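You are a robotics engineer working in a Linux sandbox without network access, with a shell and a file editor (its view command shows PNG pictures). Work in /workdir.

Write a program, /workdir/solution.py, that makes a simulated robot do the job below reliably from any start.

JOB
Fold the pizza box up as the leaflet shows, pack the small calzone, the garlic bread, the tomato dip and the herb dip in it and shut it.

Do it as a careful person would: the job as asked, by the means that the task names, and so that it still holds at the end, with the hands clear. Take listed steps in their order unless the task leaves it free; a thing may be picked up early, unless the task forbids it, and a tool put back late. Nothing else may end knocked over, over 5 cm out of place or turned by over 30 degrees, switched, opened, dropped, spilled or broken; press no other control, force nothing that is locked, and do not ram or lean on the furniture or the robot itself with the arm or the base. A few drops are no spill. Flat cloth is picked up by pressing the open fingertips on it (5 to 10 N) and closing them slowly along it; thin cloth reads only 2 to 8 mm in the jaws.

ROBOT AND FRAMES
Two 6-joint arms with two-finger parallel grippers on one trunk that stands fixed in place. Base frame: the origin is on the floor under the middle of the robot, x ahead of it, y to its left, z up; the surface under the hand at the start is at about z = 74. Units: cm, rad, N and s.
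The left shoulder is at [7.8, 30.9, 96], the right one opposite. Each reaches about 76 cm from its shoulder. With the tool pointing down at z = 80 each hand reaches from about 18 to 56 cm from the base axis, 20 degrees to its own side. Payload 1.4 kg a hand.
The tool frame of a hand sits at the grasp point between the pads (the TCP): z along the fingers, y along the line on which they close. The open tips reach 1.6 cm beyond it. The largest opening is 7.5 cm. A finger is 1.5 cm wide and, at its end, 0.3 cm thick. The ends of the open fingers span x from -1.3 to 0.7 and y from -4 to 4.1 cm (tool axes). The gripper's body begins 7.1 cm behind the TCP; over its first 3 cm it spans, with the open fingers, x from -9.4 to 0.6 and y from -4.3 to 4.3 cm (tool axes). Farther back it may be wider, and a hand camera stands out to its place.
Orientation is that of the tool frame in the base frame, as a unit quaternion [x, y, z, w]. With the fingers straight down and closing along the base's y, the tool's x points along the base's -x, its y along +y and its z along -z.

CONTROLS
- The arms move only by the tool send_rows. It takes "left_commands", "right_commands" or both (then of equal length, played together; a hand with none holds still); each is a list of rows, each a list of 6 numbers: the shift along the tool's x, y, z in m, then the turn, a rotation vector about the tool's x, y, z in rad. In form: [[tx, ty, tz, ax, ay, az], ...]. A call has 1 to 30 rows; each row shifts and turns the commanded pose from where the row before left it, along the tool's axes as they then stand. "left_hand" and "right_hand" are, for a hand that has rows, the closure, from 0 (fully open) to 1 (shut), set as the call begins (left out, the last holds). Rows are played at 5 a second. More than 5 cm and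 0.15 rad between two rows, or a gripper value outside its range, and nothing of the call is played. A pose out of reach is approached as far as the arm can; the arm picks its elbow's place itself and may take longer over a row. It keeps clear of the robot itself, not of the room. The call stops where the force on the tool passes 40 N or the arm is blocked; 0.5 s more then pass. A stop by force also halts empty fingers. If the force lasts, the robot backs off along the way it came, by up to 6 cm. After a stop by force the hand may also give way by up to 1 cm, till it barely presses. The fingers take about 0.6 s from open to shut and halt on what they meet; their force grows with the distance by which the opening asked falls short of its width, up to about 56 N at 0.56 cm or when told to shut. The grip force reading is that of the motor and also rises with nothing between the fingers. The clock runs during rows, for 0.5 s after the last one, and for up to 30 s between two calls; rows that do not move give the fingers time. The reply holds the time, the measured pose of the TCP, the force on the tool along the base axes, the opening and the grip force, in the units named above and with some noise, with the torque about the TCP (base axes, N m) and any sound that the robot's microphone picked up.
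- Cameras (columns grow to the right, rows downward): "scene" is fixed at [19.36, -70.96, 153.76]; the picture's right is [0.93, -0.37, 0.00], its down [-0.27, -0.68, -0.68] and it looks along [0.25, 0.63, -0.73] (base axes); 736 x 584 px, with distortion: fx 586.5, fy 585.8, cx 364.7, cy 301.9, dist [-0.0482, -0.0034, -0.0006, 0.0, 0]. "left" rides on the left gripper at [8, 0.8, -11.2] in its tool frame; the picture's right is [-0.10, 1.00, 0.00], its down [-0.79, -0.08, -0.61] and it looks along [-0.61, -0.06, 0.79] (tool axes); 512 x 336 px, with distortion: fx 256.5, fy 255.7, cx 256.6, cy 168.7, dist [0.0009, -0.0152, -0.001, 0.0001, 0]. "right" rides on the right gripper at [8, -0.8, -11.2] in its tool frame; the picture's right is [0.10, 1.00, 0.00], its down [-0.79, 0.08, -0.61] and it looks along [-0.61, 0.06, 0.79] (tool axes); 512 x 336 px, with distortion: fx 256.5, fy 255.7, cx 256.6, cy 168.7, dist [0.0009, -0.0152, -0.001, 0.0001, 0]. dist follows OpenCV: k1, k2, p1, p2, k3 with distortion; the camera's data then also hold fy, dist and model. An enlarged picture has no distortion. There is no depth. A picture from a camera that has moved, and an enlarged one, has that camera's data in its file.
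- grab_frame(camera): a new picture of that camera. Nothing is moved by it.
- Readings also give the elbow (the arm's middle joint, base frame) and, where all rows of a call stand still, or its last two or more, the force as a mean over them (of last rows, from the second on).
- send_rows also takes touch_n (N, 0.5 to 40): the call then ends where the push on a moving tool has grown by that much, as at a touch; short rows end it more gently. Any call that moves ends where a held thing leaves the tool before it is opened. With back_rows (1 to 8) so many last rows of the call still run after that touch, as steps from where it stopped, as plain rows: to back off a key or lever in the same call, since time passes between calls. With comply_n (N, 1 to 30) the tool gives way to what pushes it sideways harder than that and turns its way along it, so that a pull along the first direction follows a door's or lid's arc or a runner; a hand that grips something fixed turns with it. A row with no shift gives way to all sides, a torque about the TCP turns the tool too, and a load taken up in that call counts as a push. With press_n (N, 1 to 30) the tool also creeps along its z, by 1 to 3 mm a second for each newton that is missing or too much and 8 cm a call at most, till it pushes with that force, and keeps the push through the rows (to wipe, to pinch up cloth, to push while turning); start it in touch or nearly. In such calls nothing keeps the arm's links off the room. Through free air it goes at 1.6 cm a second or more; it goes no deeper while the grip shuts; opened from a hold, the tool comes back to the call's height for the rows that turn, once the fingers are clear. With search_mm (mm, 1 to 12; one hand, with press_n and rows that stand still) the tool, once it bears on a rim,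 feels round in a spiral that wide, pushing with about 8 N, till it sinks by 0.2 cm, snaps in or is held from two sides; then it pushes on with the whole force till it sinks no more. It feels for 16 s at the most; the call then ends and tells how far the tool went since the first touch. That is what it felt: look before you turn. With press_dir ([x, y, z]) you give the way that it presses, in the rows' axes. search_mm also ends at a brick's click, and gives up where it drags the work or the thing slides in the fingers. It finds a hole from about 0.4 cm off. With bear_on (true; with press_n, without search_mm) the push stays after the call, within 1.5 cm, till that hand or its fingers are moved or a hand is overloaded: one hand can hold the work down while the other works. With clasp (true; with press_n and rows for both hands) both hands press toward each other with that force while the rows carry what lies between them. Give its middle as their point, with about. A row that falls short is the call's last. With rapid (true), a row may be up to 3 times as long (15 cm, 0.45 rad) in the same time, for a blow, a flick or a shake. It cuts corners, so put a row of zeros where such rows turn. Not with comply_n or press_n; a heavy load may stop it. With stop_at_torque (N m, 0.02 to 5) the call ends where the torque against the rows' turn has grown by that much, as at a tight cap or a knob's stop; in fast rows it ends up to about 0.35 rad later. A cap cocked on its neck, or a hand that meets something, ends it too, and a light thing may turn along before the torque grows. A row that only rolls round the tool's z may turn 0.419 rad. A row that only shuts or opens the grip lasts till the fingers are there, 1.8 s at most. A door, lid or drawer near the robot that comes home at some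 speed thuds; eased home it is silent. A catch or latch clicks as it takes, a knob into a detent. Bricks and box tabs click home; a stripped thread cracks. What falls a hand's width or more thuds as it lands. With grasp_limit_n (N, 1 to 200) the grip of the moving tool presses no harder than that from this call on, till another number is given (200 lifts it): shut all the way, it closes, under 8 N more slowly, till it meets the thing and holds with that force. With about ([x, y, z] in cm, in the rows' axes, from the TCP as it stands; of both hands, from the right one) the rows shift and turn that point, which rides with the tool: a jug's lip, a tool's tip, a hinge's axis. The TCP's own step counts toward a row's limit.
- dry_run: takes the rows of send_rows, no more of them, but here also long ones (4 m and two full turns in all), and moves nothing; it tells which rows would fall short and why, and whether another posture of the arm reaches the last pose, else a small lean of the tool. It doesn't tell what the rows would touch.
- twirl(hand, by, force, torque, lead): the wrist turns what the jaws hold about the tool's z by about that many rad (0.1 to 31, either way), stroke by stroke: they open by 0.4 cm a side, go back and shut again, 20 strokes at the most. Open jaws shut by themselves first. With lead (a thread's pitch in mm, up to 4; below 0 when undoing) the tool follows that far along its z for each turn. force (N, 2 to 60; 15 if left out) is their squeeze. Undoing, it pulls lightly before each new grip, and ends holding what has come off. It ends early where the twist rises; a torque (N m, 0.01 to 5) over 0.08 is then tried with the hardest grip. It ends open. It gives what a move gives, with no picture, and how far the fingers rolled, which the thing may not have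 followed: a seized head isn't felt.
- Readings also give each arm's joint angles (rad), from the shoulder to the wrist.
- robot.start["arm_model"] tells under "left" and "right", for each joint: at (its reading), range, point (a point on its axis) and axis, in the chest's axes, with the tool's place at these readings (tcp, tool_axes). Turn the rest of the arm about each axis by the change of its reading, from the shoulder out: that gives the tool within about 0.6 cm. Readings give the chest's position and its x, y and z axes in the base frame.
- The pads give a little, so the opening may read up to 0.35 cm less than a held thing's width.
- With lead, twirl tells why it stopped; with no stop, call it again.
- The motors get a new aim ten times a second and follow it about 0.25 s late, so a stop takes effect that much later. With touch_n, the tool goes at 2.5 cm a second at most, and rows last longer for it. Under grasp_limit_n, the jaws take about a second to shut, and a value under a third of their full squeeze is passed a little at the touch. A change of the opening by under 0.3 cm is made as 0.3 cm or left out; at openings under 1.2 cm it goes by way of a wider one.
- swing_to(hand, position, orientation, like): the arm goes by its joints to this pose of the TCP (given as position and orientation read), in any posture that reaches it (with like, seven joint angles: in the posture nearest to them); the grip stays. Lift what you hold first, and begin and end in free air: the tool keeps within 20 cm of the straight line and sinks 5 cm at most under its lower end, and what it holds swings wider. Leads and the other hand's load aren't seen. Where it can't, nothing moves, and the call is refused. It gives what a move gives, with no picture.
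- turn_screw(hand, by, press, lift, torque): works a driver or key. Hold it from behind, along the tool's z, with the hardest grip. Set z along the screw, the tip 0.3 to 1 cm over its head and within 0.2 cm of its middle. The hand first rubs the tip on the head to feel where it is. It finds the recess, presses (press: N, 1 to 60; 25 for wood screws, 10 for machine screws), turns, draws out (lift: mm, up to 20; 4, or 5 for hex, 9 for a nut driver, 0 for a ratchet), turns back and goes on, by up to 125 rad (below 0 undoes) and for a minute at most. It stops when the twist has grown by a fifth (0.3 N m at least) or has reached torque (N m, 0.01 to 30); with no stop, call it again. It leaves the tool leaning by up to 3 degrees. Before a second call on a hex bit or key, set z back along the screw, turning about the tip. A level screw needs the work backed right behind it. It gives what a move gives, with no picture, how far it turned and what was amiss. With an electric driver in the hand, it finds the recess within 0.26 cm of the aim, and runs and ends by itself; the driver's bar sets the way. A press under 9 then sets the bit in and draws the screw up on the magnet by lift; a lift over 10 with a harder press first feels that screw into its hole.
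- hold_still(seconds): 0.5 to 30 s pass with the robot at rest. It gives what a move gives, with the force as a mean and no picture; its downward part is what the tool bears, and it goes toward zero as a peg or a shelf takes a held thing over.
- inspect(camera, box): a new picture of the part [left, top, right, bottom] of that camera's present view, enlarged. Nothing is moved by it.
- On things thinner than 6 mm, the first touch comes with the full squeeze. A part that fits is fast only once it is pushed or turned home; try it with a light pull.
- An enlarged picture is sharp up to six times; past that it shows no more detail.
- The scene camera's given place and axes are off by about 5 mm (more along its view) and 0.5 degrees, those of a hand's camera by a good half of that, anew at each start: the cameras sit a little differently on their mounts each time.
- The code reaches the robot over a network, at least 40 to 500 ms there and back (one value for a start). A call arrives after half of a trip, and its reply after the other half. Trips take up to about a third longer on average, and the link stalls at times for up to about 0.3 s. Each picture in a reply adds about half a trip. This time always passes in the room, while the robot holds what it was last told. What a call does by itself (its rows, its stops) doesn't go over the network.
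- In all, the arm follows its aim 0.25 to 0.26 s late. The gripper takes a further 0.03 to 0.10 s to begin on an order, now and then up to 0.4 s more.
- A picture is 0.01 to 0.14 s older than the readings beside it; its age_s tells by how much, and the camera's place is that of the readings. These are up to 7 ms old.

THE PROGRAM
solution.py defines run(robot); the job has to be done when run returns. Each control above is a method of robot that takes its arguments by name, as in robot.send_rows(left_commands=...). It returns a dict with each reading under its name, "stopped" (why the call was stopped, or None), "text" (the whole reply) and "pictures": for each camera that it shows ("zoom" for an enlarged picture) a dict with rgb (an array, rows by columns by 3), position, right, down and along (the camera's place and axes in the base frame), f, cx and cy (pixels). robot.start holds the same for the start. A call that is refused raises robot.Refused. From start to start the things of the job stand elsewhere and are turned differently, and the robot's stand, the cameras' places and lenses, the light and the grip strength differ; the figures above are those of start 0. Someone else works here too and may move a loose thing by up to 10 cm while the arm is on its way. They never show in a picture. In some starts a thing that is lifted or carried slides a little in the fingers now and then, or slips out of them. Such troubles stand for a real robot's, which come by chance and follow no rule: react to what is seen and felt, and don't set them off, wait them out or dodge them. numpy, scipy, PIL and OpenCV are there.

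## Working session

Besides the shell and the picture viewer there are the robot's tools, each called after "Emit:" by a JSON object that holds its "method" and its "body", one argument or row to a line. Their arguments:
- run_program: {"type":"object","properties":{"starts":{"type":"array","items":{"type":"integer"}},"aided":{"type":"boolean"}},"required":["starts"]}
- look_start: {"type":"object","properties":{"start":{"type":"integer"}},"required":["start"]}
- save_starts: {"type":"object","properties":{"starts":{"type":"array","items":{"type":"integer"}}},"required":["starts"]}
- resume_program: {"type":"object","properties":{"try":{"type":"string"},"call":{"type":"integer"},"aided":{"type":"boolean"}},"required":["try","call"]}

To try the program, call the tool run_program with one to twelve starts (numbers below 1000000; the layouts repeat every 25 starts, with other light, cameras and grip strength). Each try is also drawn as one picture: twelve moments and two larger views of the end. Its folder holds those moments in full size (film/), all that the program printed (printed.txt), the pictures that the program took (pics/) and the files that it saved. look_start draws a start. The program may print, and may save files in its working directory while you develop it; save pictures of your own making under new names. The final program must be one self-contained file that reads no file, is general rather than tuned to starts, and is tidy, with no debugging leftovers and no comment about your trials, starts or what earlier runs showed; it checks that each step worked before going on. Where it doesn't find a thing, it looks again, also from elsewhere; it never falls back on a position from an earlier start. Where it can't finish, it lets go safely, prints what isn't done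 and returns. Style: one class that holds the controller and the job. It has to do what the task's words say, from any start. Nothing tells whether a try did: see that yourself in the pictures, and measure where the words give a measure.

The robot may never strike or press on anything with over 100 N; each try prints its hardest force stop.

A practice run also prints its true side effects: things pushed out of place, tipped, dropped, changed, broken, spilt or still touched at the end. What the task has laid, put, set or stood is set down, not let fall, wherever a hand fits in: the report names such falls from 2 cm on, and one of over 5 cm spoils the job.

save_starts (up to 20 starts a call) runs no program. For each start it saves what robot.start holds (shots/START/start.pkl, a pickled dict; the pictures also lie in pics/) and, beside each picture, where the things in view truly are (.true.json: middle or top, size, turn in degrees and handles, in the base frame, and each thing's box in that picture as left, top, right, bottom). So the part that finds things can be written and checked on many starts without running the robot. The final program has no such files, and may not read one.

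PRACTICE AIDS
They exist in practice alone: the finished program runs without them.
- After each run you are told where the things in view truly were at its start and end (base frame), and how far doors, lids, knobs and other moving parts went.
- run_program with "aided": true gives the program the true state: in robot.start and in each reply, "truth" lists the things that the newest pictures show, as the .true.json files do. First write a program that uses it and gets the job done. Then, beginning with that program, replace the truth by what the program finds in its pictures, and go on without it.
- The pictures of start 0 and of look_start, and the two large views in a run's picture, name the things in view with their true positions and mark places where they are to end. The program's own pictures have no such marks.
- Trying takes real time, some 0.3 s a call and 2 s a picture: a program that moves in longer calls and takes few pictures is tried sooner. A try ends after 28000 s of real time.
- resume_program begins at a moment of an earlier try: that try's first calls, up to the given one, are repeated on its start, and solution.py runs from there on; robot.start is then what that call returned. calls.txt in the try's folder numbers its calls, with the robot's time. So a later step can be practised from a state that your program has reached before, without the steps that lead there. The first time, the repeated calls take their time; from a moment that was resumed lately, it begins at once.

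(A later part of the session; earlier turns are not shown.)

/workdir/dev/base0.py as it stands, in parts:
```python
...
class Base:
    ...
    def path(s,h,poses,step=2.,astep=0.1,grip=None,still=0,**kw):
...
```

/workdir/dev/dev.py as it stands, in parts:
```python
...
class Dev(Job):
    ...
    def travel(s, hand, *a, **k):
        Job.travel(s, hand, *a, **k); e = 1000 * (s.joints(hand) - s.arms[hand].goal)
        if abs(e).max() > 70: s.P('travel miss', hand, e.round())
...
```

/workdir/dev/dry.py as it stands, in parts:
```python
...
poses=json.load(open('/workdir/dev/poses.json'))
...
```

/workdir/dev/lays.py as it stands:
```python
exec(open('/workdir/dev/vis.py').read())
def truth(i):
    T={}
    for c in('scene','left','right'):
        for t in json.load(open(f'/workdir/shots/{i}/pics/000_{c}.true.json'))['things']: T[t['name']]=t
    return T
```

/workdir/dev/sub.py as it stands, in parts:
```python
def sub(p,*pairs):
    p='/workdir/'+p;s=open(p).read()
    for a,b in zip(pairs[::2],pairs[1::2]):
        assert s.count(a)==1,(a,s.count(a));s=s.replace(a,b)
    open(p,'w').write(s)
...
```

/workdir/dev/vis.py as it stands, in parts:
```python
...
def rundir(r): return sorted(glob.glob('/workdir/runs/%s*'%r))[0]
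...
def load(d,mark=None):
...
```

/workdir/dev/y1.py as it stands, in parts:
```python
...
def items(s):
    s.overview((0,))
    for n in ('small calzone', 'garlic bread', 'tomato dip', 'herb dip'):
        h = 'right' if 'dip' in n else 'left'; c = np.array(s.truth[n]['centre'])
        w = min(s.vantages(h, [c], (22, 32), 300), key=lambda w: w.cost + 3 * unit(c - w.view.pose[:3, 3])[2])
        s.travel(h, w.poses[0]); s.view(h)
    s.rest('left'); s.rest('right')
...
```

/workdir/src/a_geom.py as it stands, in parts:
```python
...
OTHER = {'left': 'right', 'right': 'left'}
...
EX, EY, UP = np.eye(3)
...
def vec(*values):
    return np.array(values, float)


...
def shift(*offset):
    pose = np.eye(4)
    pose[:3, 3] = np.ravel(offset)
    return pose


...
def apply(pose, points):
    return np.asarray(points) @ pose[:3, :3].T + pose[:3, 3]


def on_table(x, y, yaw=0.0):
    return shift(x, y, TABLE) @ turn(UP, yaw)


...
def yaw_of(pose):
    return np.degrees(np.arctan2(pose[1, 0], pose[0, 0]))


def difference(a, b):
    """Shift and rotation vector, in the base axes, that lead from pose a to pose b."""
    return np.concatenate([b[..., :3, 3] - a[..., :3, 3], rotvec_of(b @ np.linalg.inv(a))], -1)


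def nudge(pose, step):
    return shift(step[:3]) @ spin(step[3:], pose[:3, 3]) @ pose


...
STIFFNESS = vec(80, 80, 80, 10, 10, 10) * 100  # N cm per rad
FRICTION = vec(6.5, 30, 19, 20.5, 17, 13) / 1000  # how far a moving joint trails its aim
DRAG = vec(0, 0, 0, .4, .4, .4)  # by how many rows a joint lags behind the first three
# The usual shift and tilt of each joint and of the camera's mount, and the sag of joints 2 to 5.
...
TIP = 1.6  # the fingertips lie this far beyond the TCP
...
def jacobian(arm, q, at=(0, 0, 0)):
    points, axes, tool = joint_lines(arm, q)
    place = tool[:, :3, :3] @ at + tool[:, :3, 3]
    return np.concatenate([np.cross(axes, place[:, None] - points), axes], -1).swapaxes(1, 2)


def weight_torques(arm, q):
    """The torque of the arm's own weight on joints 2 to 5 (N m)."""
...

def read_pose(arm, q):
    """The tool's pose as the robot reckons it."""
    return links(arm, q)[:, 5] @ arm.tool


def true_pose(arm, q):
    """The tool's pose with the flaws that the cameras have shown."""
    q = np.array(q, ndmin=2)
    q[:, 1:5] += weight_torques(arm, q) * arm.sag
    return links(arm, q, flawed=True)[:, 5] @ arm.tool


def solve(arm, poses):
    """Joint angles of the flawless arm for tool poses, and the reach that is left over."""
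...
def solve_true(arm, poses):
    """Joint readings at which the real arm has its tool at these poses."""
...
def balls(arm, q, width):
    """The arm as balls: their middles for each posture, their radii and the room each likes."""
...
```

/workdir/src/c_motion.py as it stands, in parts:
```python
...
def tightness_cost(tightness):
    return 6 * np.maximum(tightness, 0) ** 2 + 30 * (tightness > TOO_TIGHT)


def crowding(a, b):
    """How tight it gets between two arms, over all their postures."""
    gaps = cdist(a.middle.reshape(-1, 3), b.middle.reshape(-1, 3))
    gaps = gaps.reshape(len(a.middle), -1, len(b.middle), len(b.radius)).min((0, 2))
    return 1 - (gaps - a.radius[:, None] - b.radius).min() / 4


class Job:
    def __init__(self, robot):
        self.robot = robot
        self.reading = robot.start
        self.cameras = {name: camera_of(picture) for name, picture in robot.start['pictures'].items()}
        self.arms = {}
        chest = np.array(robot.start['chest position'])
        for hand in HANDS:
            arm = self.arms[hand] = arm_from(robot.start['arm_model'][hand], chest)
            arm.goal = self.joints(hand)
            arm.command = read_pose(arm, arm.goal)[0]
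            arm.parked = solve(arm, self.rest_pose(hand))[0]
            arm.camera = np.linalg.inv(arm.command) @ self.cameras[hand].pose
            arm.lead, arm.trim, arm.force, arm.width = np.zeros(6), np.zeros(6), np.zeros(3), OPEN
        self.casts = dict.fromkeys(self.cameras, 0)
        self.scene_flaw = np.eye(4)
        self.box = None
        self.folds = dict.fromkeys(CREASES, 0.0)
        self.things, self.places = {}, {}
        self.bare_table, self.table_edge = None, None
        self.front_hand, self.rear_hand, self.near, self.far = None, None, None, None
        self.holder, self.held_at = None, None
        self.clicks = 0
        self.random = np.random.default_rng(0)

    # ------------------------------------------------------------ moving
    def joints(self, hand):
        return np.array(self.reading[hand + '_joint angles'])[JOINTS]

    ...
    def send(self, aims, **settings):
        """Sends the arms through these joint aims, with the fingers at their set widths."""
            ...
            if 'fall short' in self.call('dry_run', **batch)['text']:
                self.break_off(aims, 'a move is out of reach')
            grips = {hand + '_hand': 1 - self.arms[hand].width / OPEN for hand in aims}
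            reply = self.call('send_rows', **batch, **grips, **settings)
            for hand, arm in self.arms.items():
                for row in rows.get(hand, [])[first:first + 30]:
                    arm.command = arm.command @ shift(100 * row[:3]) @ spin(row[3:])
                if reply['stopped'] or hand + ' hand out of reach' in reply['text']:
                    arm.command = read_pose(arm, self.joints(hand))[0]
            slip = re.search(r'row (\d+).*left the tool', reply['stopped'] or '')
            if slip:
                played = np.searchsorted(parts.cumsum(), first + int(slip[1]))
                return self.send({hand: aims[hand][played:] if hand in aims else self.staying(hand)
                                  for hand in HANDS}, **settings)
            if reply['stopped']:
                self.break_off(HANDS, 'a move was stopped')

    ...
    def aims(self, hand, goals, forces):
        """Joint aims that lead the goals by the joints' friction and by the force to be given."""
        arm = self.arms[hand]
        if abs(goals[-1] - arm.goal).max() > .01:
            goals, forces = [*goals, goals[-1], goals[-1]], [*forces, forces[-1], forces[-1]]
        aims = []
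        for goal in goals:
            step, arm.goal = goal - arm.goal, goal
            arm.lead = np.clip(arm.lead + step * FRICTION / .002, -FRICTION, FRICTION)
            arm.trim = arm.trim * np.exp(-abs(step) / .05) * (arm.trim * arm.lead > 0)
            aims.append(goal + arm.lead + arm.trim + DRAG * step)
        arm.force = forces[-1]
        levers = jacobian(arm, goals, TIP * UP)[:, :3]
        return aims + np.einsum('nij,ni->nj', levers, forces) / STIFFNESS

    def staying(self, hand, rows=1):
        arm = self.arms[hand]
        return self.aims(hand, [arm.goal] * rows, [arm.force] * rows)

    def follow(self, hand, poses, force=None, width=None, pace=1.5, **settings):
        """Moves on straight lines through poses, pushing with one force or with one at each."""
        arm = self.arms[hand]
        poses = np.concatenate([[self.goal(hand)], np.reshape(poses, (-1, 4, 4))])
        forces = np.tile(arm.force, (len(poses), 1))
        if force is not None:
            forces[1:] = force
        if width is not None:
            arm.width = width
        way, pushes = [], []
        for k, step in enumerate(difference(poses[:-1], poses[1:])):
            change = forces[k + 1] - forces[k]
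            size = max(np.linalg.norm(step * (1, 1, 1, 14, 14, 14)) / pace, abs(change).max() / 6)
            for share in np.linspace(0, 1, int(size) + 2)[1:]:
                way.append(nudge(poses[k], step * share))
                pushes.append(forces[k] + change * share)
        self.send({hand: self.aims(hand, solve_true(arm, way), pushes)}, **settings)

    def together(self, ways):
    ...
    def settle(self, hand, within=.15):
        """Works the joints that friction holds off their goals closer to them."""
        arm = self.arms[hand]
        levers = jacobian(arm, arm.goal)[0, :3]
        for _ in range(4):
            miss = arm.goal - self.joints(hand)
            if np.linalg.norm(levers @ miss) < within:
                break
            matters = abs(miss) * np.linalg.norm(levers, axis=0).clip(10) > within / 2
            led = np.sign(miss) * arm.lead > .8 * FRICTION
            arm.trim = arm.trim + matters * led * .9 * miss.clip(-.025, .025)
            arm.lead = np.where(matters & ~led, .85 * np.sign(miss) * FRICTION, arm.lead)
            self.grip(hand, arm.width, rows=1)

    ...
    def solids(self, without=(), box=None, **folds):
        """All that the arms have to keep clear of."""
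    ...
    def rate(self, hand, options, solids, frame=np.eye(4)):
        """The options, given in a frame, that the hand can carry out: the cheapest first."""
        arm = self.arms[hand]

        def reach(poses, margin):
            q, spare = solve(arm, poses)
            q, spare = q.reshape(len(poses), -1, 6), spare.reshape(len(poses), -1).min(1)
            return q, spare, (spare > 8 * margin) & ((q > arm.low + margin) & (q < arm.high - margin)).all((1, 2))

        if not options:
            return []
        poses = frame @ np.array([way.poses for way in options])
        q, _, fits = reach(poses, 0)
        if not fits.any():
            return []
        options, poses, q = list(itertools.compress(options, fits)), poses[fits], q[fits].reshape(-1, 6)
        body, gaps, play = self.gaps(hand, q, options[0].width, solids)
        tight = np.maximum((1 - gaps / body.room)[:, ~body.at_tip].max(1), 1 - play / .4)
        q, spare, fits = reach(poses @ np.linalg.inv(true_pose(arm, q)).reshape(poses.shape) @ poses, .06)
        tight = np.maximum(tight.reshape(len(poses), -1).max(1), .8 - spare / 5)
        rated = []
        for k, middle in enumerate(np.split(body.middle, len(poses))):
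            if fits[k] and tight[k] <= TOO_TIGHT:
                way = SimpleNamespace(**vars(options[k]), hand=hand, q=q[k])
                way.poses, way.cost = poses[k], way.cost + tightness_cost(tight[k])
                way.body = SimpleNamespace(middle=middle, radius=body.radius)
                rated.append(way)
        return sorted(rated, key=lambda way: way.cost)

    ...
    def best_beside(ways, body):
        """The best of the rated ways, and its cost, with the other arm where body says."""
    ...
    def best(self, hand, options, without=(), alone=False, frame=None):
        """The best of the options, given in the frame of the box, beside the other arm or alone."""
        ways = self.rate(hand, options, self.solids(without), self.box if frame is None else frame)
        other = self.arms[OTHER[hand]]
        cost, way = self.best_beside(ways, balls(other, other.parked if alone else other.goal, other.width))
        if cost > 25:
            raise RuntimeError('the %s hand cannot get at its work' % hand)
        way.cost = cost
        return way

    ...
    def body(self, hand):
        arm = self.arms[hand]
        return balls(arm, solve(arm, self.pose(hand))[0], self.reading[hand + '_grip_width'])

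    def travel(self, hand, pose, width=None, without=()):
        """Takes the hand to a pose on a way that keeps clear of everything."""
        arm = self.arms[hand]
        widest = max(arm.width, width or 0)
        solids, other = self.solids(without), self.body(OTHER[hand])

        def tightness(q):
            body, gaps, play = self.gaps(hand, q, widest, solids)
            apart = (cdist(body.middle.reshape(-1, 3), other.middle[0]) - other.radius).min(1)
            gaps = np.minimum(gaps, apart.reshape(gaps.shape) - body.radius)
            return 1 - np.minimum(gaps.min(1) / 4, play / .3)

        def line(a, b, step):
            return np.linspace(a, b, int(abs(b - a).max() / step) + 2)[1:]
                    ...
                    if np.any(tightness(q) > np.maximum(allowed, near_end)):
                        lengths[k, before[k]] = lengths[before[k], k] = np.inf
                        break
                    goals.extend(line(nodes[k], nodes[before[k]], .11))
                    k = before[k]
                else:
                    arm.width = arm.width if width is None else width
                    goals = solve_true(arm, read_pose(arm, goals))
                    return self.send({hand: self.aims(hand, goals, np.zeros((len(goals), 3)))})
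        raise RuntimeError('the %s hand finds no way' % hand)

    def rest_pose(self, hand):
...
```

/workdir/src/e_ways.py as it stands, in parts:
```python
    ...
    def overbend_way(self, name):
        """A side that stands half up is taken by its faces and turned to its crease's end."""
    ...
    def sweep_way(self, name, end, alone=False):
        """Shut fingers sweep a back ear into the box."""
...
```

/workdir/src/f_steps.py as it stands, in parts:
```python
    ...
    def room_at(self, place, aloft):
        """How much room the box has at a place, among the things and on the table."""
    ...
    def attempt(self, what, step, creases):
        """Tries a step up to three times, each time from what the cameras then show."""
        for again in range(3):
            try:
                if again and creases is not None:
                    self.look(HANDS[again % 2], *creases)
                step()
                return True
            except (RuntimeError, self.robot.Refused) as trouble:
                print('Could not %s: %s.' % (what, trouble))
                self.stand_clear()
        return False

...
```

```bash
cd /workdir
for d in runs/069_start{28,33,34,35,37,40,46,48,49}; do echo "## $(basename $d) "; sed -n '/== fold_back_ears/,/== roll_front/p' $d/log.txt | grep 'stroke\|seat\|held [0-9]\|^look.*to=\|click' | sed 's/stroke [0-9]* r //; s/^look [0-9]* [0-9.]* \[[^]]*\]/    L/; s/ [lr]s=[0-9]*//g; s/ [0-9]* r \[[^]]*\] e \[[^]]*\]//' | cut -c1-110 | head -24; done
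```

```text
## 069_start28 
 [-1.8 -8.6 5.2] e [-0.3 1. 3.3] F [0 0 19] w0.00 fr=91 to=82 in=6 rfe=118 lfe=118
    L fr=55(54) to=45(47)
 [-1.7 -9.8 1.9] e [-0.2 -0.1 0.7] F [3 1 4] w0.85 fr=90 to=70 in=110 rfe=90 lfe=90
 held 41.0 N F [0 0 0] w0.86
 seat F [1 0 21] w0.86
 held 21.6 N F [0 0 -1] w0.90 to=76 in=104
 seat F [-1 1 19] w0.90 to=80
!! 710 heard click, click
 held 28.7 N F [0 0 0] w0.89 in=100
 seat F [0 0 0] w0.89
    L to=89(80) in=90(99)
## 069_start33 
 [-1.5 -8.3 5.1] e [-0. 1.4 3.2] F [0 1 16] w0.00 in=8 to=78 fr=92 lfe=118 rfe=117
    L fr=54(54) to=43(44)
 [-1.7 -9.7 1.8] e [-0.2 0.1 0.7] F [1 -1 4] w1.26 in=102 to=71 fr=90 lfe=90 rfe=90
 held 7.5 N F [-1 0 0] w1.39 in=99
 held 19.5 N F [0 0 0] w0.88 in=109
 seat F [0 1 19] w0.88
 held 7.0 N F [0 0 0] w0.92 in=104 to=76
!! 781 heard click, click
 seat F [0 2 12] w0.95 in=100 to=80
    L to=90(80) in=89(99)
## 069_start34 
 [-1.7 -8.2 4.8] e [-0.2 1.4 2.9] F [0 1 17] w0.00 lfe=115 fr=91 to=86 in=8 rfe=115
    L fr=53(53) to=50(49)
 [-1.6 -9.7 2.2] e [-0.1 0.1 1. ] F [0 -1 5] w1.40 lfe=90 fr=90 to=74 in=95 rfe=90
 held 23.5 N F [0 -1 0] w0.95 to=70 in=109
 seat F [1 0 24] w0.90 to=79 in=102
!! 737 heard click, click
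 held 7.2 N F [1 0 0] w0.95
 seat F [1 0 0] w0.95
    L to=90(80) in=89(99)
## 069_start35 
 [-0.1 -8.5 5.1] e [-0.1 1.2 3.1] F [0 0 16] w0.00 lfe=113 fr=91 to=83 in=7 rfe=113
    L fr=53(53) to=45(46)
 [-1.4 -9.5 1.8] e [0.1 0.3 0.7] F [2 0 3] w1.65 lfe=90 fr=89 to=80 in=87 rfe=90
 held 9.5 N F [0 0 -3] w1.68
 held 21.5 N F [-1 -1 0] w0.93 to=70 in=110
 seat F [0 0 21] w0.93 to=79 in=101
!! 732 heard click, click
 held 11.1 N F [0 0 0] w0.93
 seat F [0 0 0] w0.93
    L to=89(80) in=91(100)
## 069_start37 
 [-1.7 -7.9 4.7] e [-0.2 1.7 2.8] F [-3 0 18] w0.00 lfe=118 in=10 to=78 fr=92 rfe=119
    L fr=54(54) to=50(50)
 [-2.1 -9.7 1.4] e [-0.6 0.1 0.2] F [-1 -2 4] w1.22 lfe=90 in=103 to=70 fr=90 rfe=90
 held 20.2 N F [0 -1 0] w0.89 in=109
 seat F [2 0 18] w0.89
 held 18.9 N F [1 -1 0] w0.94
!! 629 heard click, click
 seat F [3 0 12] w0.95 in=100 to=81
    L to=90(80) in=89(99)
## 069_start40 
 [-1.8 -8.7 4.9] e [-0.3 1. 3. ] F [-3 0 15] w0.00 lfe=113 in=6 to=83 fr=91 rfe=111
    L fr=54(53) to=46(47) rfe=79(86)
 [-0.6 -9.4 1.6] e [-0.6 0.4 0.5] F [-1 -2 8] w1.54 lfe=90 in=90 to=78 fr=89 rfe=90
 held 23.5 N F [0 0 0] w0.96 in=109 to=70
 seat F [3 1 20] w0.93 to=73
 held 7.0 N F [0 0 0] w0.94 in=104 to=77
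!! 680 heard click, click
 seat F [2 1 11] w0.98 in=100 to=80
    L to=90(80) in=90(99)
## 069_start46 
 [-1.5 -8.7 4.9] e [0. 1. 3.] F [0 0 15] w0.00 lfe=113 fr=91 to=82 in=6 rfe=113
    L fr=55(53) to=44(45)
 [-1.5 -9.4 1.9] e [0. 0.4 0.8] F [0 -1 3] w1.70 lfe=90 fr=89 to=83 in=82 rfe=90
 held 8.4 N F [-2 0 -4] w1.62 to=79 in=88
 held 21.5 N F [0 0 0] w0.90 in=103
!! 741 heard click, click
 seat F [0 2 23] w0.90
    L to=89(80) in=89(99)
## 069_start48 
 [-1.7 -7.6 5.3] e [-0.2 2.1 3.4] F [0 0 16] w0.00 lfe=130 fr=94 to=70 in=10 rfe=129
    L fr=56(55) to=40(40)
 [-1.7 -9.9 1.7] e [-0.2 -0.2 0.6] F [2 1 2] w0.83 lfe=90 fr=90 to=71 in=109 rfe=90
 held 7.2 N F [0 -2 0] w0.99
 seat F [1 0 15] w1.06
 held 6.4 N F [0 -1 -4] w0.93
 seat F [0 0 12] w0.96 to=78 in=103
 held 9.3 N F [0 0 0] w0.93
 seat F [1 0 16] w0.96
 held 37.0 N F [0 0 0] w0.86
 seat F [0 1 19] w0.86
 held 19.3 N F [1 0 0] w0.90
 seat F [2 0 22] w0.90
 held 9.6 N F [-1 0 0] w0.93
 seat F [0 0 17] w0.96
    L fr=88(90) to=141(78) in=-5(101) lfe=81(90) rfe=82(90)
 [-1.8 -10. 0.5] e [-0.3 -0.2 -0.6] F [3 1 -1] w0.83
 held 9.6 N F [0 0 0] w0.93
 seat F [0 1 15] w0.96
 held 9.4 N F [1 0 0] w0.93
!! 926 heard click, click
 seat F [1 1 16] w0.96
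    L to=89(79) in=89(100)
## 069_start49 
 [-1.4 -8.6 4.9] e [0.1 1.1 3. ] F [-1 0 17] w0.00 lfe=112 fr=91 to=84 in=6 rfe=111
    L fr=54(53) to=44(45) rfe=78(86)
 [-1.5 -9.9 2. ] e [0. -0.1 0.9] F [1 1 4] w0.84 lfe=90 fr=90 to=72 in=108 rfe=90
 held 21.2 N F [0 2 0] w0.90 to=76 in=104
 seat F [0 1 20] w0.90
 held 5.7 N F [1 0 0] w0.96
!! 770 heard click, click
 seat F [0 2 8] w0.96 to=80 in=100
    L to=90(80) in=90(99)
```

```bash
cd /workdir && cat dev/mont.py && cat > /tmp/p.py <<'E'
exec(open('/workdir/dev/vis.py').read())
P=pickle.load(open(rundir('069_start43')+'/pics.pkl','rb'))
ims=[list(p.values())[0]['rgb'] for c,p,r,T in P if c in(623,649,713,843)]
cv2.imwrite('/tmp/m.png',np.vstack([np.hstack(ims[:2]),np.hstack(ims[2:])])[...,::-1])
for d in sorted(glob.glob('runs/069*')):
    M=pickle.load(open(d+'/marks.pkl','rb'))
    if 'fold_back_ears' not in M: continue
    m=pickle.loads(M['fold_back_ears']);S=pickle.load(open(d+'/sent.pkl','rb'));B=np.linalg.inv(m['box']);o=[]
    for s in S:
        if s[2][0]=='stroke' and s[2][1]=='pinch':
            g=B@true_pose(m['arms'][s[1]],s[4])[0];o.append('lean %.0f roll %d q4 %.2f q5 %.2f'%(np.degrees(np.arcsin(-g[0,2])),g[1,1]<0,*s[4][3:5]))
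    print(d[-2:],m['box'][:2,3].round(),round(yaw_of(m['box'])),o[:2])
E
OMP_NUM_THREADS=1 python3 /tmp/p.py
```

```text
import sys, numpy as np
from PIL import Image, ImageDraw
def mont(files, out, cols, w=None, labels=None):
    ims=[Image.open(f).convert('RGB') if isinstance(f,str) else Image.fromarray(f) for f in files]
    if w: ims=[i.resize((w,int(i.height*w/i.width)),Image.LANCZOS) for i in ims]
    W=max(i.width for i in ims);H=max(i.height for i in ims)
    rows=(len(ims)+cols-1)//cols
    M=Image.new('RGB',(W*cols,H*rows))
    for k,i in enumerate(ims):
        if labels: ImageDraw.Draw(i).text((3,3),str(labels[k]),fill=(255,255,0))
        M.paste(i,((k%cols)*W,(k//cols)*H))
    M.save(out)
if __name__=='__main__':
    out=sys.argv[1];cols=int(sys.argv[2]);w=int(sys.argv[3]);f=sys.argv[4:]
    mont(f,out,cols,w or None,['/'.join(x.split('/')[-3:]) for x in f])
28 [39. -3.] 12 ['lean 0 roll 0 q4 0.78 q5 1.55', 'lean 0 roll 0 q4 0.76 q5 1.55']
33 [42. -3.] 13 ['lean -0 roll 0 q4 0.82 q5 1.55', 'lean -0 roll 0 q4 0.80 q5 1.55']
34 [40. -3.] 12 ['lean -0 roll 0 q4 0.76 q5 1.57', 'lean -0 roll 0 q4 0.74 q5 1.57']
35 [40. -3.] 12 ['lean -0 roll 0 q4 0.90 q5 1.51', 'lean -0 roll 0 q4 0.83 q5 1.51']
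37 [ 44. -11.] 20 ['lean -10 roll 0 q4 0.54 q5 1.53', 'lean -10 roll 0 q4 0.52 q5 1.53']
40 [43. -3.] 21 ['lean -10 roll 0 q4 0.54 q5 1.55', 'lean -10 roll 0 q4 0.56 q5 1.54']
43 [ 41. -13.] 28 ['lean -20 roll 0 q4 0.27 q5 1.47', 'lean -10 roll 0 q4 0.53 q5 1.52']
46 [39. -2.] 13 ['lean 0 roll 0 q4 0.75 q5 1.49', 'lean 0 roll 0 q4 0.73 q5 1.49']
48 [40. -3.] 13 ['lean 0 roll 0 q4 0.79 q5 1.56', 'lean 0 roll 0 q4 0.76 q5 1.56']
49 [39. -3.] 13 ['lean 0 roll 0 q4 0.73 q5 1.51', 'lean 0 roll 0 q4 0.71 q5 1.51']
```

View /tmp/m.png

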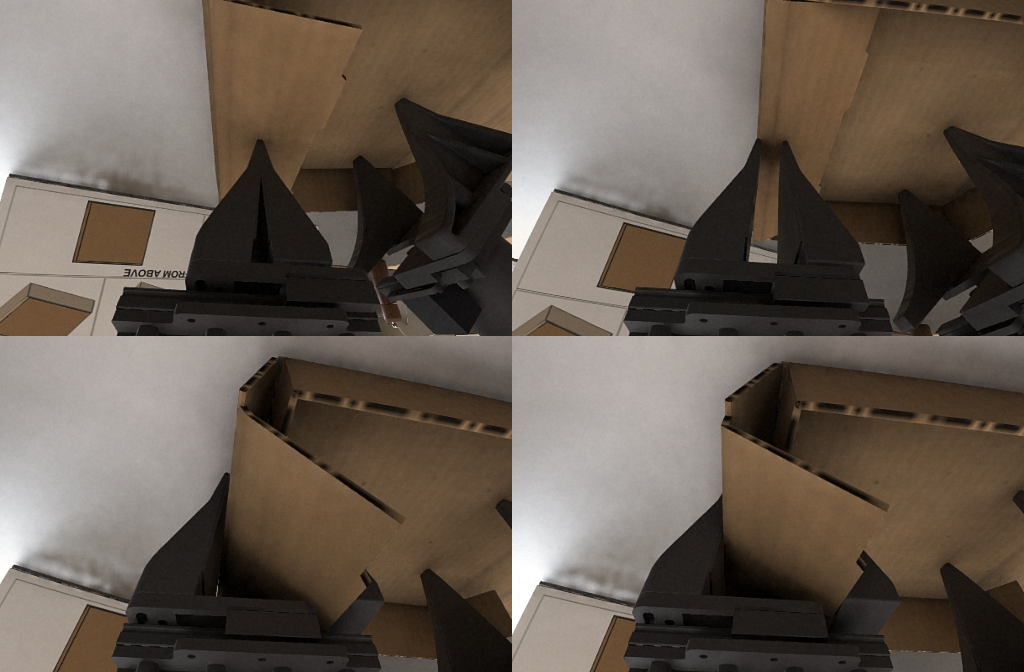

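```bash
cd /workdir && cat dev/dry.py dev/sub.py && cat > /tmp/c.py <<'E'
exec(open('/workdir/dev/vis.py').read())
for r in('069_start45','069_start43'):
    d=rundir(r);J=Job.__new__(Job);J.P=print;J.__dict__.update(pickle.loads(pickle.load(open(d+'/marks.pkl','rb'))['raise_sides']))
    S=[s for s in pickle.load(open(d+'/sent.pkl','rb')) if s[0]>J.calls and s[1]=='right' and s[7].any()][0]
    a=J.arms['right'];a.goal=S[4];a.width=0;print('off',S[3][-1]-S[4],S[8]-S[4])
    way=J.sweep_way('left back ear',115);l=J.arms['left']
    q=solve_true(l,np.concatenate([[shift(5*UP)@way.poses[0]],way.poses,[shift(5*UP)@way.poses[1]]]))
    for n,qq in(('goal',S[4]),('meas',S[8]),('cmd',S[3][-1])):print(n,vec(*[4*(1-crowding(balls(l,x,0),balls(a,qq,0))) for x in q]))
E
OMP_NUM_THREADS=1 python3 /tmp/c.py
```

```text
# kinematic dry run of all steps on layouts (no physics, truth instead of vision): dry.py 0 1 2
exec(open('/workdir/dev/lays.py').read())
import traceback
EDGE=[25,18,17,17,21,21,19,25,30,22,25,25,30,25,21,29,29,27,19,31,25,25,23,30,24]
EDGE[22]=30.5;EDGE[23]=25;EDGE[24]=24
LEAF=[(63.5,-8,2),(63.5,-17,13),(60.4,2,1),(61.5,-5,-4),(65,-1.5,-5),(61,4.6,3),(61,-15,8),(69,-17,13),(65.6,6.6,-10),(71.4,-6,-8),(66.7,10.5,-11),(70,2,0),(71.5,-5,5),(68.6,6,-4),(60.4,13,9),(75.7,17,9),(76.5,4.6,1),(67,-10,-8),(64.7,-15.6,1),(70.5,-15,2),(62.3,-9.7,4),(68.8,10.5,-12),(72,-9,-7),(64.3,-5,-13),(61.3,6,-1)]
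poses=json.load(open('/workdir/dev/poses.json'))
class Dry(Job):
    def P(s,*a):
        if a[0]=='place': s.out.append('%.0f,%.0f,%.0f:%s'%(*a[1],a[2][5:]))
        if a[0]=='carry': s.out.append('%s[%s]z%.0f'%(a[1][:2],a[2],a[3].max()))
    def note(s,*a,**k): pass
    def call(s,*a,**k): return {}
    def send(s,aims,**k):
        for h in aims:
            q=np.zeros(7);q[JOINTS]=s.arms[h].goal;s.reading[h+'_joint angles']=q
            s.reading[h+'_grip_width']=max(4.8 if s.item else .9,s.arms[h].width)
    def look(s,hand,*names): s.rest(hand)
    def seat_tabs(s): s.clicks=2;Job.seat_tabs(s)
    def view(s,*a): pass
    def spot(s,name,v): return s.places[name]
    def locate(s,name,hand): s.vantages(hand,[s.places[name][:3,3]],(24,34),30)
    def move_item(s,*a):
        s.item=True;r=Job.move_item(s,*a);s.item=False;return r
    def calibrate(s):
        i=s.i;b=poses[str(i)];s.box=on_table(b[0],b[1],np.degrees(b[2]));s.table_edge=EDGE[i];s.item=False
        s.bare_table=GRID[...,1]>-62
        s.things['leaflet']=block(on_table(*LEAF[i])@LEAFLET_LEAN,(-.3,-21.5,-10),(18,21.5,30))
        s.rear_hand,s.front_hand=s.near,s.far=HANDS if s.box[1,1]>0 else HANDS[::-1]
    def find_things(s):
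        T=truth(s.i);T['calzone']=T['small calzone'];T.setdefault('tomato dip',dict(centre=[60,-35],yaw=0))
        for n in ITEMS: s.set_place(n,shift(0,0,'dip' not in n)@on_table(*T[n]['centre'][:2],T[n]['yaw']))
        s.set_place('board',on_table(*(s.places['calzone']+s.places['garlic bread'])[:2,3]/2,T['calzone']['yaw']))
def make(i):
    s=Dry(SimpleNamespace(start=pickle.load(open(f"/workdir/shots/{i}/start.pkl","rb"))));s.i=i;s.out=[];return s
for i in map(int,sys.argv[1:]):
    s=Dry(SimpleNamespace(start=pickle.load(open(f'/workdir/shots/{i}/start.pkl','rb'))));s.i=i;s.out=[];t=time.time()
    try:
        for w,st,_ in s.steps(): st()
    except Exception:
        tb=traceback.format_exc().split('\n');s.out.append('FAIL '+' '.join([l.split(' in ')[-1] for l in tb if 'File' in l][1:])+' '+tb[-2][-60:])
    print(i,*s.out,'%.0fs'%(time.time()-t),flush=True)
def sub(p,*pairs):
    p='/workdir/'+p;s=open(p).read()
    for a,b in zip(pairs[::2],pairs[1::2]):
        assert s.count(a)==1,(a,s.count(a));s=s.replace(a,b)
    open(p,'w').write(s)
def put(p,start,end,text):
    p='/workdir/'+p;s=open(p).read();a=s.index(start);b=s.index(end,a+1) if end else len(s)
    open(p,'w').write(s[:a]+text+s[b:])
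off [ 0.01  0.1   0.05 -0.05 -0.05 -0.01] [ 0.01  0.    0.02 -0.01 -0.   -0.  ]
goal [1.93 5.53 5.91 6.4  4.95 5.99 4.82 2.98]
meas [1.79 5.41 5.57 5.99 4.51 5.56 4.39 2.84]
cmd [0.33 3.57 4.14 4.04 2.81 4.7  3.13 1.25]
off [ 0.01  0.1   0.05 -0.05 -0.04 -0.01] [ 0.    0.01 -0.    0.   -0.01  0.  ]
goal [1.96 5.18 6.41 6.94 5.52 6.68 5.43 2.87]
meas [1.75 5.01 6.28 6.82 5.44 6.62 5.38 2.64]
cmd [0.44 3.85 4.74 4.75 3.44 5.34 3.75 1.19]
```

```bash
cd /workdir && cat > /tmp/c.py <<'E'
exec(open('/workdir/dev/vis.py').read())
d=rundir('069_start41');J=Job.__new__(Job);J.P=print;J.__dict__.update(pickle.loads(pickle.load(open(d+'/marks.pkl','rb'))['start_sides']))
print(J.table_edge,{k:v[:2,3] for k,v in J.places.items()},[v['look'][2][:3] for c,v in pickle.load(open(d+'/views.pkl','rb')).items() if 346<c<364 and 'look' in v])
def c(f):
    try: return '%4.1f'%f().cost
    except RuntimeError: return '  - '
for yaw in(-2,2,6,10):
  for y in(-14,-11.5,-9,-6.5):
    o=[]
    for x in(39,40.5,42,43.5):
        J.box=on_table(x,y,yaw);o.append(c(lambda:J.overbend_way('left side'))+'/%4.1f'%J.room_at((x,y,yaw),False))
    print(yaw,y,*o)
E
OMP_NUM_THREADS=1 python3 /tmp/c.py
```

```text
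32.0 {'calzone': array([70.06, 43.36]), 'garlic bread': array([60.16, 51.48]), 'tomato dip': array([ 53.66, -50.34]), 'herb dip': array([ 65.64, -35.04]), 'board': array([65.51, 46.62])} [array([42.66, -9.19,  1.86])]
-2 -14  3.5/-3.0   - /-1.5   - / 0.0   - / 1.5
-2 -11.5  3.2/-3.0   - /-1.5   - / 0.0   - / 1.5
-2 -9  3.2/-3.0   - /-1.5   - / 0.0   - / 1.5
-2 -6.5  4.1/-3.0   - /-1.5   - / 0.0   - / 1.5
2 -14  3.2/-3.0  3.4/-1.5   - / 0.0   - / 1.5
2 -11.5  3.2/-3.0  3.2/-1.5  3.6/ 0.0   - / 1.5
2 -9  3.2/-3.0  3.2/-1.5  3.2/ 0.0   - / 1.5
2 -6.5  3.2/-3.0  3.2/-1.5  3.5/ 0.0   - / 1.5
6 -14  3.1/-3.7  3.2/-2.2  3.2/-0.7  3.4/ 0.8
6 -11.5  2.1/-3.7  3.2/-2.2  3.2/-0.7  3.4/ 0.8
6 -9  2.2/-3.7  3.2/-2.2  3.2/-0.7  3.2/ 0.8
6 -6.5  2.8/-3.7  3.2/-2.2  3.2/-0.7  3.2/ 0.8
10 -14  1.6/-4.3  2.5/-2.8  3.2/-1.3  3.2/ 0.2
10 -11.5  1.6/-4.3  1.6/-2.8  3.1/-1.3  3.2/ 0.2
10 -9  1.4/-4.3  1.9/-2.8  2.2/-1.3  3.2/ 0.2
10 -6.5  1.4/-4.3  1.7/-2.8  2.7/-1.3  3.2/ 0.2
```

```bash
cd /workdir && cat > /tmp/c.py <<'E'
exec(open('/workdir/dev/lays.py').read())
print([(d[-2:],pickle.loads(pickle.load(open(d+'/marks.pkl','rb'))['calibrate'])['table_edge'].item()) for d in sorted(glob.glob('runs/069*'))])
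o=[]
for i in range(25):
    T=truth(i)
    for n in('small calzone','garlic bread','tomato dip','herb dip'):
        if n in T:
            c=T[n]['centre'];v=complex(c[0]-7.8,abs(c[1])-30.9)
            if abs(v)>58:o.append('%d %s r%.0f yaw%.0f'%(i,n.split()[-1][:4],abs(v),(T[n]['yaw']-np.sign(c[1])*np.degrees(np.angle(v))+90)%180-90))
print(o)
P=pickle.load(open(rundir('069_start46')+'/pics.pkl','rb'));ims=[]
for c,p,r,T in P:
    if 1112<c<1137: print(c,list(p),T['calzone']['centre'],T['calzone']['yaw']);ims.append(list(p.values())[0]['rgb'])
m=pickle.loads(pickle.load(open(rundir('069_start46')+'/marks.pkl','rb'))['fold_flap'])
for s in pickle.load(open(rundir('069_start46')+'/sent.pkl','rb')):
    if 1118<s[0]<1128 and s[1]=='left':
        a=m['arms']['left'];G=np.linalg.inv(m['gauge']);t=G@true_pose(a,s[8])[0];g=G@true_pose(a,s[4])[0];print(s[0],s[2][1],apply(t,TIP*UP),apply(g,TIP*UP),t[:3,2],t[:3,1],t[2,0].round(2),s[-1])
cv2.imwrite('/tmp/m.png',np.hstack(ims[:2])[...,::-1])
E
OMP_NUM_THREADS=1 python3 /tmp/c.py
```

```text
[('28', 20.0), ('33', 30.0), ('34', 25.5), ('35', 26.0), ('37', 29.5), ('40', 28.5), ('41', 32.0), ('43', 20.0), ('45', 25.0), ('46', 25.0), ('48', 24.0), ('49', 19.0)]
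['8 dip r65 yaw-84', '9 calz r59 yaw67', '12 dip r68 yaw17', '15 calz r62 yaw-42', '15 dip r63 yaw-54', '16 calz r62 yaw-51', '21 calz r68 yaw-0', '24 calz r63 yaw3']
1114 ['left'] [74.6, 44.2, 76.5] -169.0
1119 ['left'] [74.6, 44.2, 76.5] -169.0
1136 ['left'] [78.2, 44.2, 76.5] -147.0
1121 pick [72.53 43.69 75.91] [72.71 43.52 76.06] [ 0.71  0.23 -0.66] [-0.15  0.97  0.18] -0.73 7.47
1123 settle [72.64 43.37 76.07] [72.71 43.52 76.06] [ 0.71  0.23 -0.66] [-0.15  0.97  0.18] -0.73 7.47
1127 send [72.75 43.56 75.97] [72.71 43.52 76.06] [ 0.72  0.24 -0.65] [-0.16  0.97  0.18] -0.74 0.0
1127 pinch [72.75 43.56 75.97] [72.71 43.52 76.06] [ 0.72  0.24 -0.65] [-0.16  0.97  0.18] -0.74 0.0
```

View /tmp/m.png

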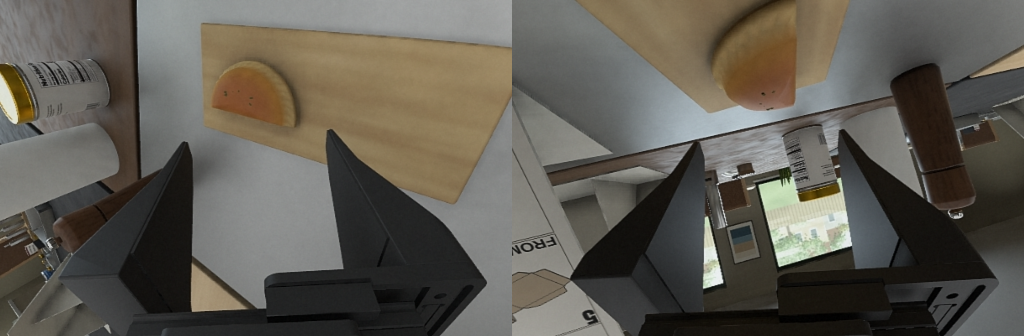

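```bash
cd /workdir && cp -r src tmp/src_069 && cat > /tmp/e.py <<'E'
import sys;sys.path.insert(0,'/workdir/dev')
from sub import *
sub('src/a_geom.py',
'''FRICTION = vec(6.5, 30, 19, 20.5, 17, 13) / 1000  # how far a moving joint trails its aim
''','''FRICTION = vec(5.8, 7.8, 10, 17.5, 15.5, 12.2) / 1000  # how far a moving joint trails its aim
LOAD_FRICTION = vec(0, 2.2, 1.5, 3, 3, 0) / 1000  # and how much more for each N m that it bears
''',
'''def read_pose(arm, q):''','''def friction(arm, q):
    return FRICTION + LOAD_FRICTION * np.pad(abs(weight_torques(arm, q)), ((0, 0), (1, 1)))


def strain(arm, q, forces):
    """How far the joints' aims have to lie beyond them for a force at the fingertips."""
    return np.sum(jacobian(arm, q, TIP * UP)[:, :3] * np.asarray(forces)[..., None], 1) / STIFFNESS


def read_pose(arm, q):''')
sub('src/c_motion.py',
'''            arm.command = read_pose(arm, arm.goal)[0]
''','''            arm.command, arm.checks = read_pose(arm, arm.goal)[0], 12
''',
'''                    arm.command = read_pose(arm, self.joints(hand))[0]
''','''                    arm.command, arm.checks = read_pose(arm, self.joints(hand))[0], .3
''',
'''        aims = []
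        for goal in goals:
            step, arm.goal = goal - arm.goal, goal
            arm.lead = np.clip(arm.lead + step * FRICTION / .002, -FRICTION, FRICTION)
            arm.trim = arm.trim * np.exp(-abs(step) / .05) * (arm.trim * arm.lead > 0)
            aims.append(goal + arm.lead + arm.trim + DRAG * step)
        arm.force = forces[-1]
        levers = jacobian(arm, goals, TIP * UP)[:, :3]
        return aims + np.einsum('nij,ni->nj', levers, forces) / STIFFNESS
''','''        aims = []
        for goal, trailing in zip(goals, friction(arm, goals)):
            step, arm.goal = goal - arm.goal, goal
            arm.lead = np.clip(arm.lead + step / .002, -1, 1)
            arm.trim = arm.trim * np.exp(-abs(step) / .05) * (arm.trim * arm.lead > 0)
            aims.append(goal + arm.lead * trailing + arm.trim + DRAG * step)
        arm.force = forces[-1]
        return aims + strain(arm, goals, forces)

    def check_command(self, hand):
        """A stop shifts the commanded pose unreported; in free air the joints show where it lies."""
        arm, q = self.arms[hand], self.joints(hand)
        arm.checks = min(arm.checks + 1, 12)
        shown = read_pose(arm, q + .9 * arm.lead * friction(arm, q))[0]
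        arm.command = nudge(arm.command, difference(arm.command, shown) / arm.checks)
''',
'''            led = np.sign(miss) * arm.lead > .8 * FRICTION
''','''            led = np.sign(miss) * arm.lead > .8
''',
'''.85 * np.sign(miss) * FRICTION, arm.lead)''','''.85 * np.sign(miss), arm.lead)''',
'''            if np.linalg.norm(levers @ miss) < within:
                break
''','''            if not within < np.linalg.norm(levers @ miss) < 2.5:
                break
''',
'''    def follow(self, hand, poses, force=None, width=None, pace=1.5, **settings):
        """Moves on straight lines through poses, pushing with one force or with one at each."""
''','''    def course(self, hand, poses, force=None, width=None, pace=1.5):
        """Aims for straight lines through poses, pushing with one force or with one at each."""
''',
'''        self.send({hand: self.aims(hand, solve_true(arm, way), pushes)}, **settings)
''','''        return self.aims(hand, solve_true(arm, way), pushes)

    def follow(self, hand, poses, force=None, width=None, pace=1.5):
        self.send({hand: self.course(hand, poses, force, width, pace)})
''',
'''        other = self.arms[OTHER[hand]]
        cost, way = self.best_beside(ways, balls(other, other.parked if alone else other.goal, other.width))
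''','''        cost, way = self.best_beside(ways, self.claim(OTHER[hand], alone))
''',
'''    def travel(self, hand, pose, width=None, without=()):''','''    def claim(self, hand, parked=False):
        """The room that an arm takes up. The robot also keeps the arms' commanded poses apart."""
        arm = self.arms[hand]
        q = arm.parked if parked else solve(arm, self.goal(hand))[0]
        return balls(arm, np.vstack([q, q + strain(arm, q, arm.force)]), arm.width)

    def travel(self, hand, pose, width=None, without=()):''',
'''        solids, other = self.solids(without), self.body(OTHER[hand])
''','''        solids, other = self.solids(without), self.claim(OTHER[hand])
''',
'''            apart = (cdist(body.middle.reshape(-1, 3), other.middle[0]) - other.radius).min(1)
''','''            apart = np.min([cdist(body.middle.reshape(-1, 3), middle) - other.radius for middle in other.middle], (0, 2))
''',
'''                    return self.send({hand: self.aims(hand, goals, np.zeros((len(goals), 3)))})
''','''                    self.send({hand: self.aims(hand, goals, np.zeros((len(goals), 3)))})
                    return self.check_command(hand)
''',
'''                way.poses, way.cost = poses[k], way.cost + tightness_cost(tight[k])
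''','''                way.poses = poses[k]
                way.cost += tightness_cost(tight[k]) + self.variety * self.random.random()
''',
'''        self.random = np.random.default_rng(0)
''','''        self.random, self.variety = np.random.default_rng(0), 0
''')
sub('src/f_steps.py','''            try:
                if again and creases''','''            self.variety = 1.5 * again
            try:
                if again and creases''')
E
python3 /tmp/e.py; grep -n "follow(.*=\|follow(.*\*\*" src/*.py | grep -v "pace=\|width=" | head; grep -n "self.body(" src/*.py
```

```text
src/d_looking.py:26:        view.open = open_parts(view, [self.body(hand) for hand in HANDS])
src/d_looking.py:44:        other, ways = self.body(OTHER[hand]), []
```

```bash
cd /workdir && sed -n '/^def box_edges/,/^def find_blank/p' src/b_vision.py | head -150
```

```text
def box_edges(state, eye, unsure=()):
    """The edges that a box (x, y, yaw and the creases' angles) shows to an eye.

    across points away from the card and square to the line of sight; slopes tell how far
    an edge moves that way with each part of the state; bare edges have no card behind them.
    """
    named = panel_poses(on_table(*state[:3]), dict(zip(CREASES, state[3:])))
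    poses = np.array([named[name] for name in PANELS])
    *flat, panel, beyond = BLANK_EDGES
    points, along, inward = np.einsum('nij,knj->kni', poses[panel, :3, :3], flat)
    points = points + poses[panel, :3, 3]
    onward = -np.einsum('nij,nj->ni', poses[beyond, :3, :3], flat[2])

    def dot(a, b):
        return np.sum(a * b, 1, keepdims=True)

    across = unit(np.cross(along, eye - points))
    across *= np.where(dot(across, inward) > 0, -1, 1)
    face, other = [poses[k, :3, 2] * np.sign(dot(poses[k, :3, 2], eye - points)) for k in (panel, beyond)]
    creased = (panel != beyond)[:, None]
    spread = creased & (dot(across, onward) > 0)
    points = points + CARD / 2 * across * np.select(
        [spread, creased], [dot(face + other, across) / (1 + dot(face, other)).clip(1), 1],
        abs(dot(face, across)))
    depths, each = card_depths(poses, eye, points), np.arange(len(points))
    depths[panel, each] = depths[beyond, each] = np.inf
    shown = depths.min(0) > np.linalg.norm(points - eye, axis=1) - .3
    shown &= ~(spread & (dot(face, other) > cos(25)))[:, 0]
    shown &= ~RIDES[panel][:, np.isin(CREASES, unsure)].any(1)
    hinges = np.array([poses[0]] + [named[name] @ PANELS[name].hinge for name in CREASES])
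    axes = np.radians(np.vstack([UP, -hinges[1:, :3, 0]]))
    turns = np.cross(points, across) @ axes.T + across @ np.cross(hinges[:, :3, 3], axes).T
    turns[:, 1:] *= RIDES[panel]
    bare = np.isinf(card_depths(poses, eye, points + .5 * across).min(0))
    return part_of(SimpleNamespace(points=points, along=along, across=across, panel=panel, bare=bare,
                                   slopes=np.c_[across[:, :2], turns]), shown)


def outline_edges(corners, state, eye):
    """The same for a rigid outline that stands on the table at x, y and yaw."""
    corners = apply(on_table(*state), corners)
    points, along = strewn(corners, .8)
    across = unit(np.cross(along, eye - points))
    turns = np.radians(np.cross(points - state, across)[:, 2])
    return SimpleNamespace(points=points, along=along, across=across, slopes=np.c_[across[:, :2], turns],
                           panel=np.full(len(points), -1), bare=np.zeros(len(points), bool))


def part_of(edges, keep):
    return SimpleNamespace(**{key: value[keep] for key, value in vars(edges).items()})


def in_sight(view, edges):
    """The edges that lie in the open parts of a picture, with their slopes in pixels."""
    edges.pixels = project(view, edges.points)
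    edges = part_of(edges, sample(view.open, [[(0, 0), *edges.pixels]])[0, 1:] > 0)
    rays = edges.points - view.pose[:3, 3]
    edges.lengthwise = (project(view, edges.points + .01 * edges.along) - edges.pixels) * 100
    edges.normal = unit(edges.lengthwise @ [[0, 1], [-1, 0]])
    scale = 100 * np.sum((project(view, edges.points + .01 * edges.across) - edges.pixels)
                         * edges.normal, 1, keepdims=True)
    edges.normal *= np.sign(scale)
    edges.slopes = abs(scale) * edges.slopes
    edges.camera_slopes = -abs(scale) * np.c_[edges.across, np.cross(rays, edges.across)]
    edges.weight = np.minimum(np.linalg.norm(edges.lengthwise, axis=1) / 7, 1)
    return edges


def steps_near(view, edges, reach):
    """For each edge point, the likeliest steps of tone across it: where, and how telling."""
    offsets = np.arange(-reach - 3, reach + 4)
    line = edges.pixels[:, None] + offsets[:, None] * edges.normal[:, None]
    tones = np.array([sample(view.tones, line + k * unit(edges.lengthwise)[:, None]) for k in (-2.5, 0, 2.5)])
    falls = (tones[:, :, 1:-3, :2] - tones[:, :, 3:-1, :2]) * (1, 1.5)
    strength = np.linalg.norm(falls.mean(0), axis=-1)
    before, here, after = strength[:, :-2], strength[:, 1:-1], strength[:, 2:]
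    straight = here ** 2 / (np.square(falls).sum(-1).mean(0)[:, 1:-1] + 1e-9)
    telling = (here > before) * (here >= after) * straight ** 4 * here ** 2 / (here ** 2 + .07 ** 2)
    clear, brown = sample(view.open, line), tones.mean(0)[..., 1]
    inner, outer = brown[:, 1:-5], brown[:, 6:]

    fitting = np.where(edges.bare[:, None], .4 + .6 * ramp(inner - outer, .04, .2), .7 * ramp(outer, .2, .35))
    telling *= clear[:, :-6] * clear[:, 6:] * np.where(edges.panel[:, None] < 0, 1, fitting * ramp(inner, .2, .35))
    places = offsets[3:-3] + (after - before) / (4 * here - 2 * before - 2 * after).clip(1e-6)
    best = np.argsort(-telling, 1)[:, :5]
    return np.take_along_axis(places.clip(-99, 99), best, 1), np.take_along_axis(telling, best, 1)


def align(views, shape, guess, spread, tries=1):
    """Fits the edges of a shape to pictures; each camera may give as far as its doubt allows."""
    count, random = len(guess), np.random.default_rng(0)
    spread = np.concatenate([spread] + [view.doubt for view in views])
    best = np.zeros(len(spread))
    for blurs, starts in (((9, 6, 4, 2.5, 1.6), tries), ((3, 2, 1.4), 1), ((1.4, 1.2), 1)):
        parts = []
        for k, view in enumerate(views):
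            own = slice(count + 6 * k, count + 6 * k + 6)
            view = SimpleNamespace(**{**vars(view), 'pose': nudge(view.pose, (best * spread)[own])})
            edges = in_sight(view, shape(guess + (best * spread)[:count], view.pose[:3, 3]))
            if len(edges.points):
                slopes = np.zeros((len(edges.points), len(spread)))
                slopes[:, :count], slopes[:, own] = edges.slopes, edges.camera_slopes
                slopes *= spread
                reach = 2 * blurs[0] + (starts > 1) * min(2 * np.linalg.norm(slopes, axis=1).max(), 50)
                parts.append((slopes, *steps_near(view, edges, int(reach)), edges.weight, edges.bare))
        if not parts:
            return SimpleNamespace(state=guess, cameras=np.zeros((len(views), 6)), score=-np.inf, match=0)
        slopes, places, telling, weight, bare = map(np.concatenate, zip(*parts))
        moves = random.normal(size=(starts, len(spread))) * (np.arange(starts) > 0)[:, None]
        for blur in blurs:
            misses = places - (moves @ slopes.T)[..., None]
            merits = telling * np.exp(-.5 * np.square(misses / blur))
            miss, merit = np.take_along_axis(misses, merits.argmax(2)[..., None], 2), merits.max(2)
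            pulls = slopes.T * (merit * weight)[:, None] / (2 * blur ** 2)
            firmness = pulls @ slopes + np.eye(len(spread))
            moves += np.linalg.solve(firmness, pulls @ miss - (best + moves)[..., None])[..., 0]
        scores = (merit - np.where(bare, .35, .15)) @ weight - np.square(best + moves).sum(1) / 2
        best, merit, firmness = best + moves[scores.argmax()], merit[scores.argmax()], firmness[scores.argmax()]
    return SimpleNamespace(
        state=guess + (best * spread)[:count], cameras=(best * spread)[count:].reshape(-1, 6),
        score=scores.max(), variance=np.linalg.inv(firmness) * np.outer(spread, spread),
        match=weight @ merit / max(weight @ np.where(bare, 1, .5), 40))


def from_above(view, points=GRID):
    """The tones that a picture shows at a grid of points; NaN where it does not show them."""
    pixels = project(view, points)
    return np.where(sample(view.open, pixels)[..., None], sample(view.tones, pixels), np.nan)


def merged(maps):
    return np.nansum(maps, 0) / np.isfinite(maps).sum(0).clip(1)


def best_places(evidence, grid, polygons, yaws, rim):
    """For each yaw, where on the grid a shape holds most evidence and a rim around it least."""
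    cell = grid[1, 0, 0] - grid[0, 0, 0]
    half = int((max(np.linalg.norm(polygon, axis=1).max() for polygon in polygons) + rim) / cell) + 1
    places = []
    for yaw in yaws:
        mask = np.zeros((2 * half + 1,) * 2, np.float32)
        for polygon in polygons:
            corners = apply(turn(UP, yaw), polygon)[:, 1::-1] / cell + half
            cv2.fillPoly(mask, [np.int32(16 * corners)], 1, shift=4)
        around = cv2.dilate(mask, np.ones((3, 3)), iterations=round(rim / cell)) - mask
        scores = cv2.filter2D(np.float32(evidence), -1, mask / mask.sum() - around / around.sum())
        x, y, _ = grid[np.unravel_index(scores.argmax(), scores.shape)]
        places.append((scores.max(), x, y, yaw))
    return sorted(places, reverse=True)
```

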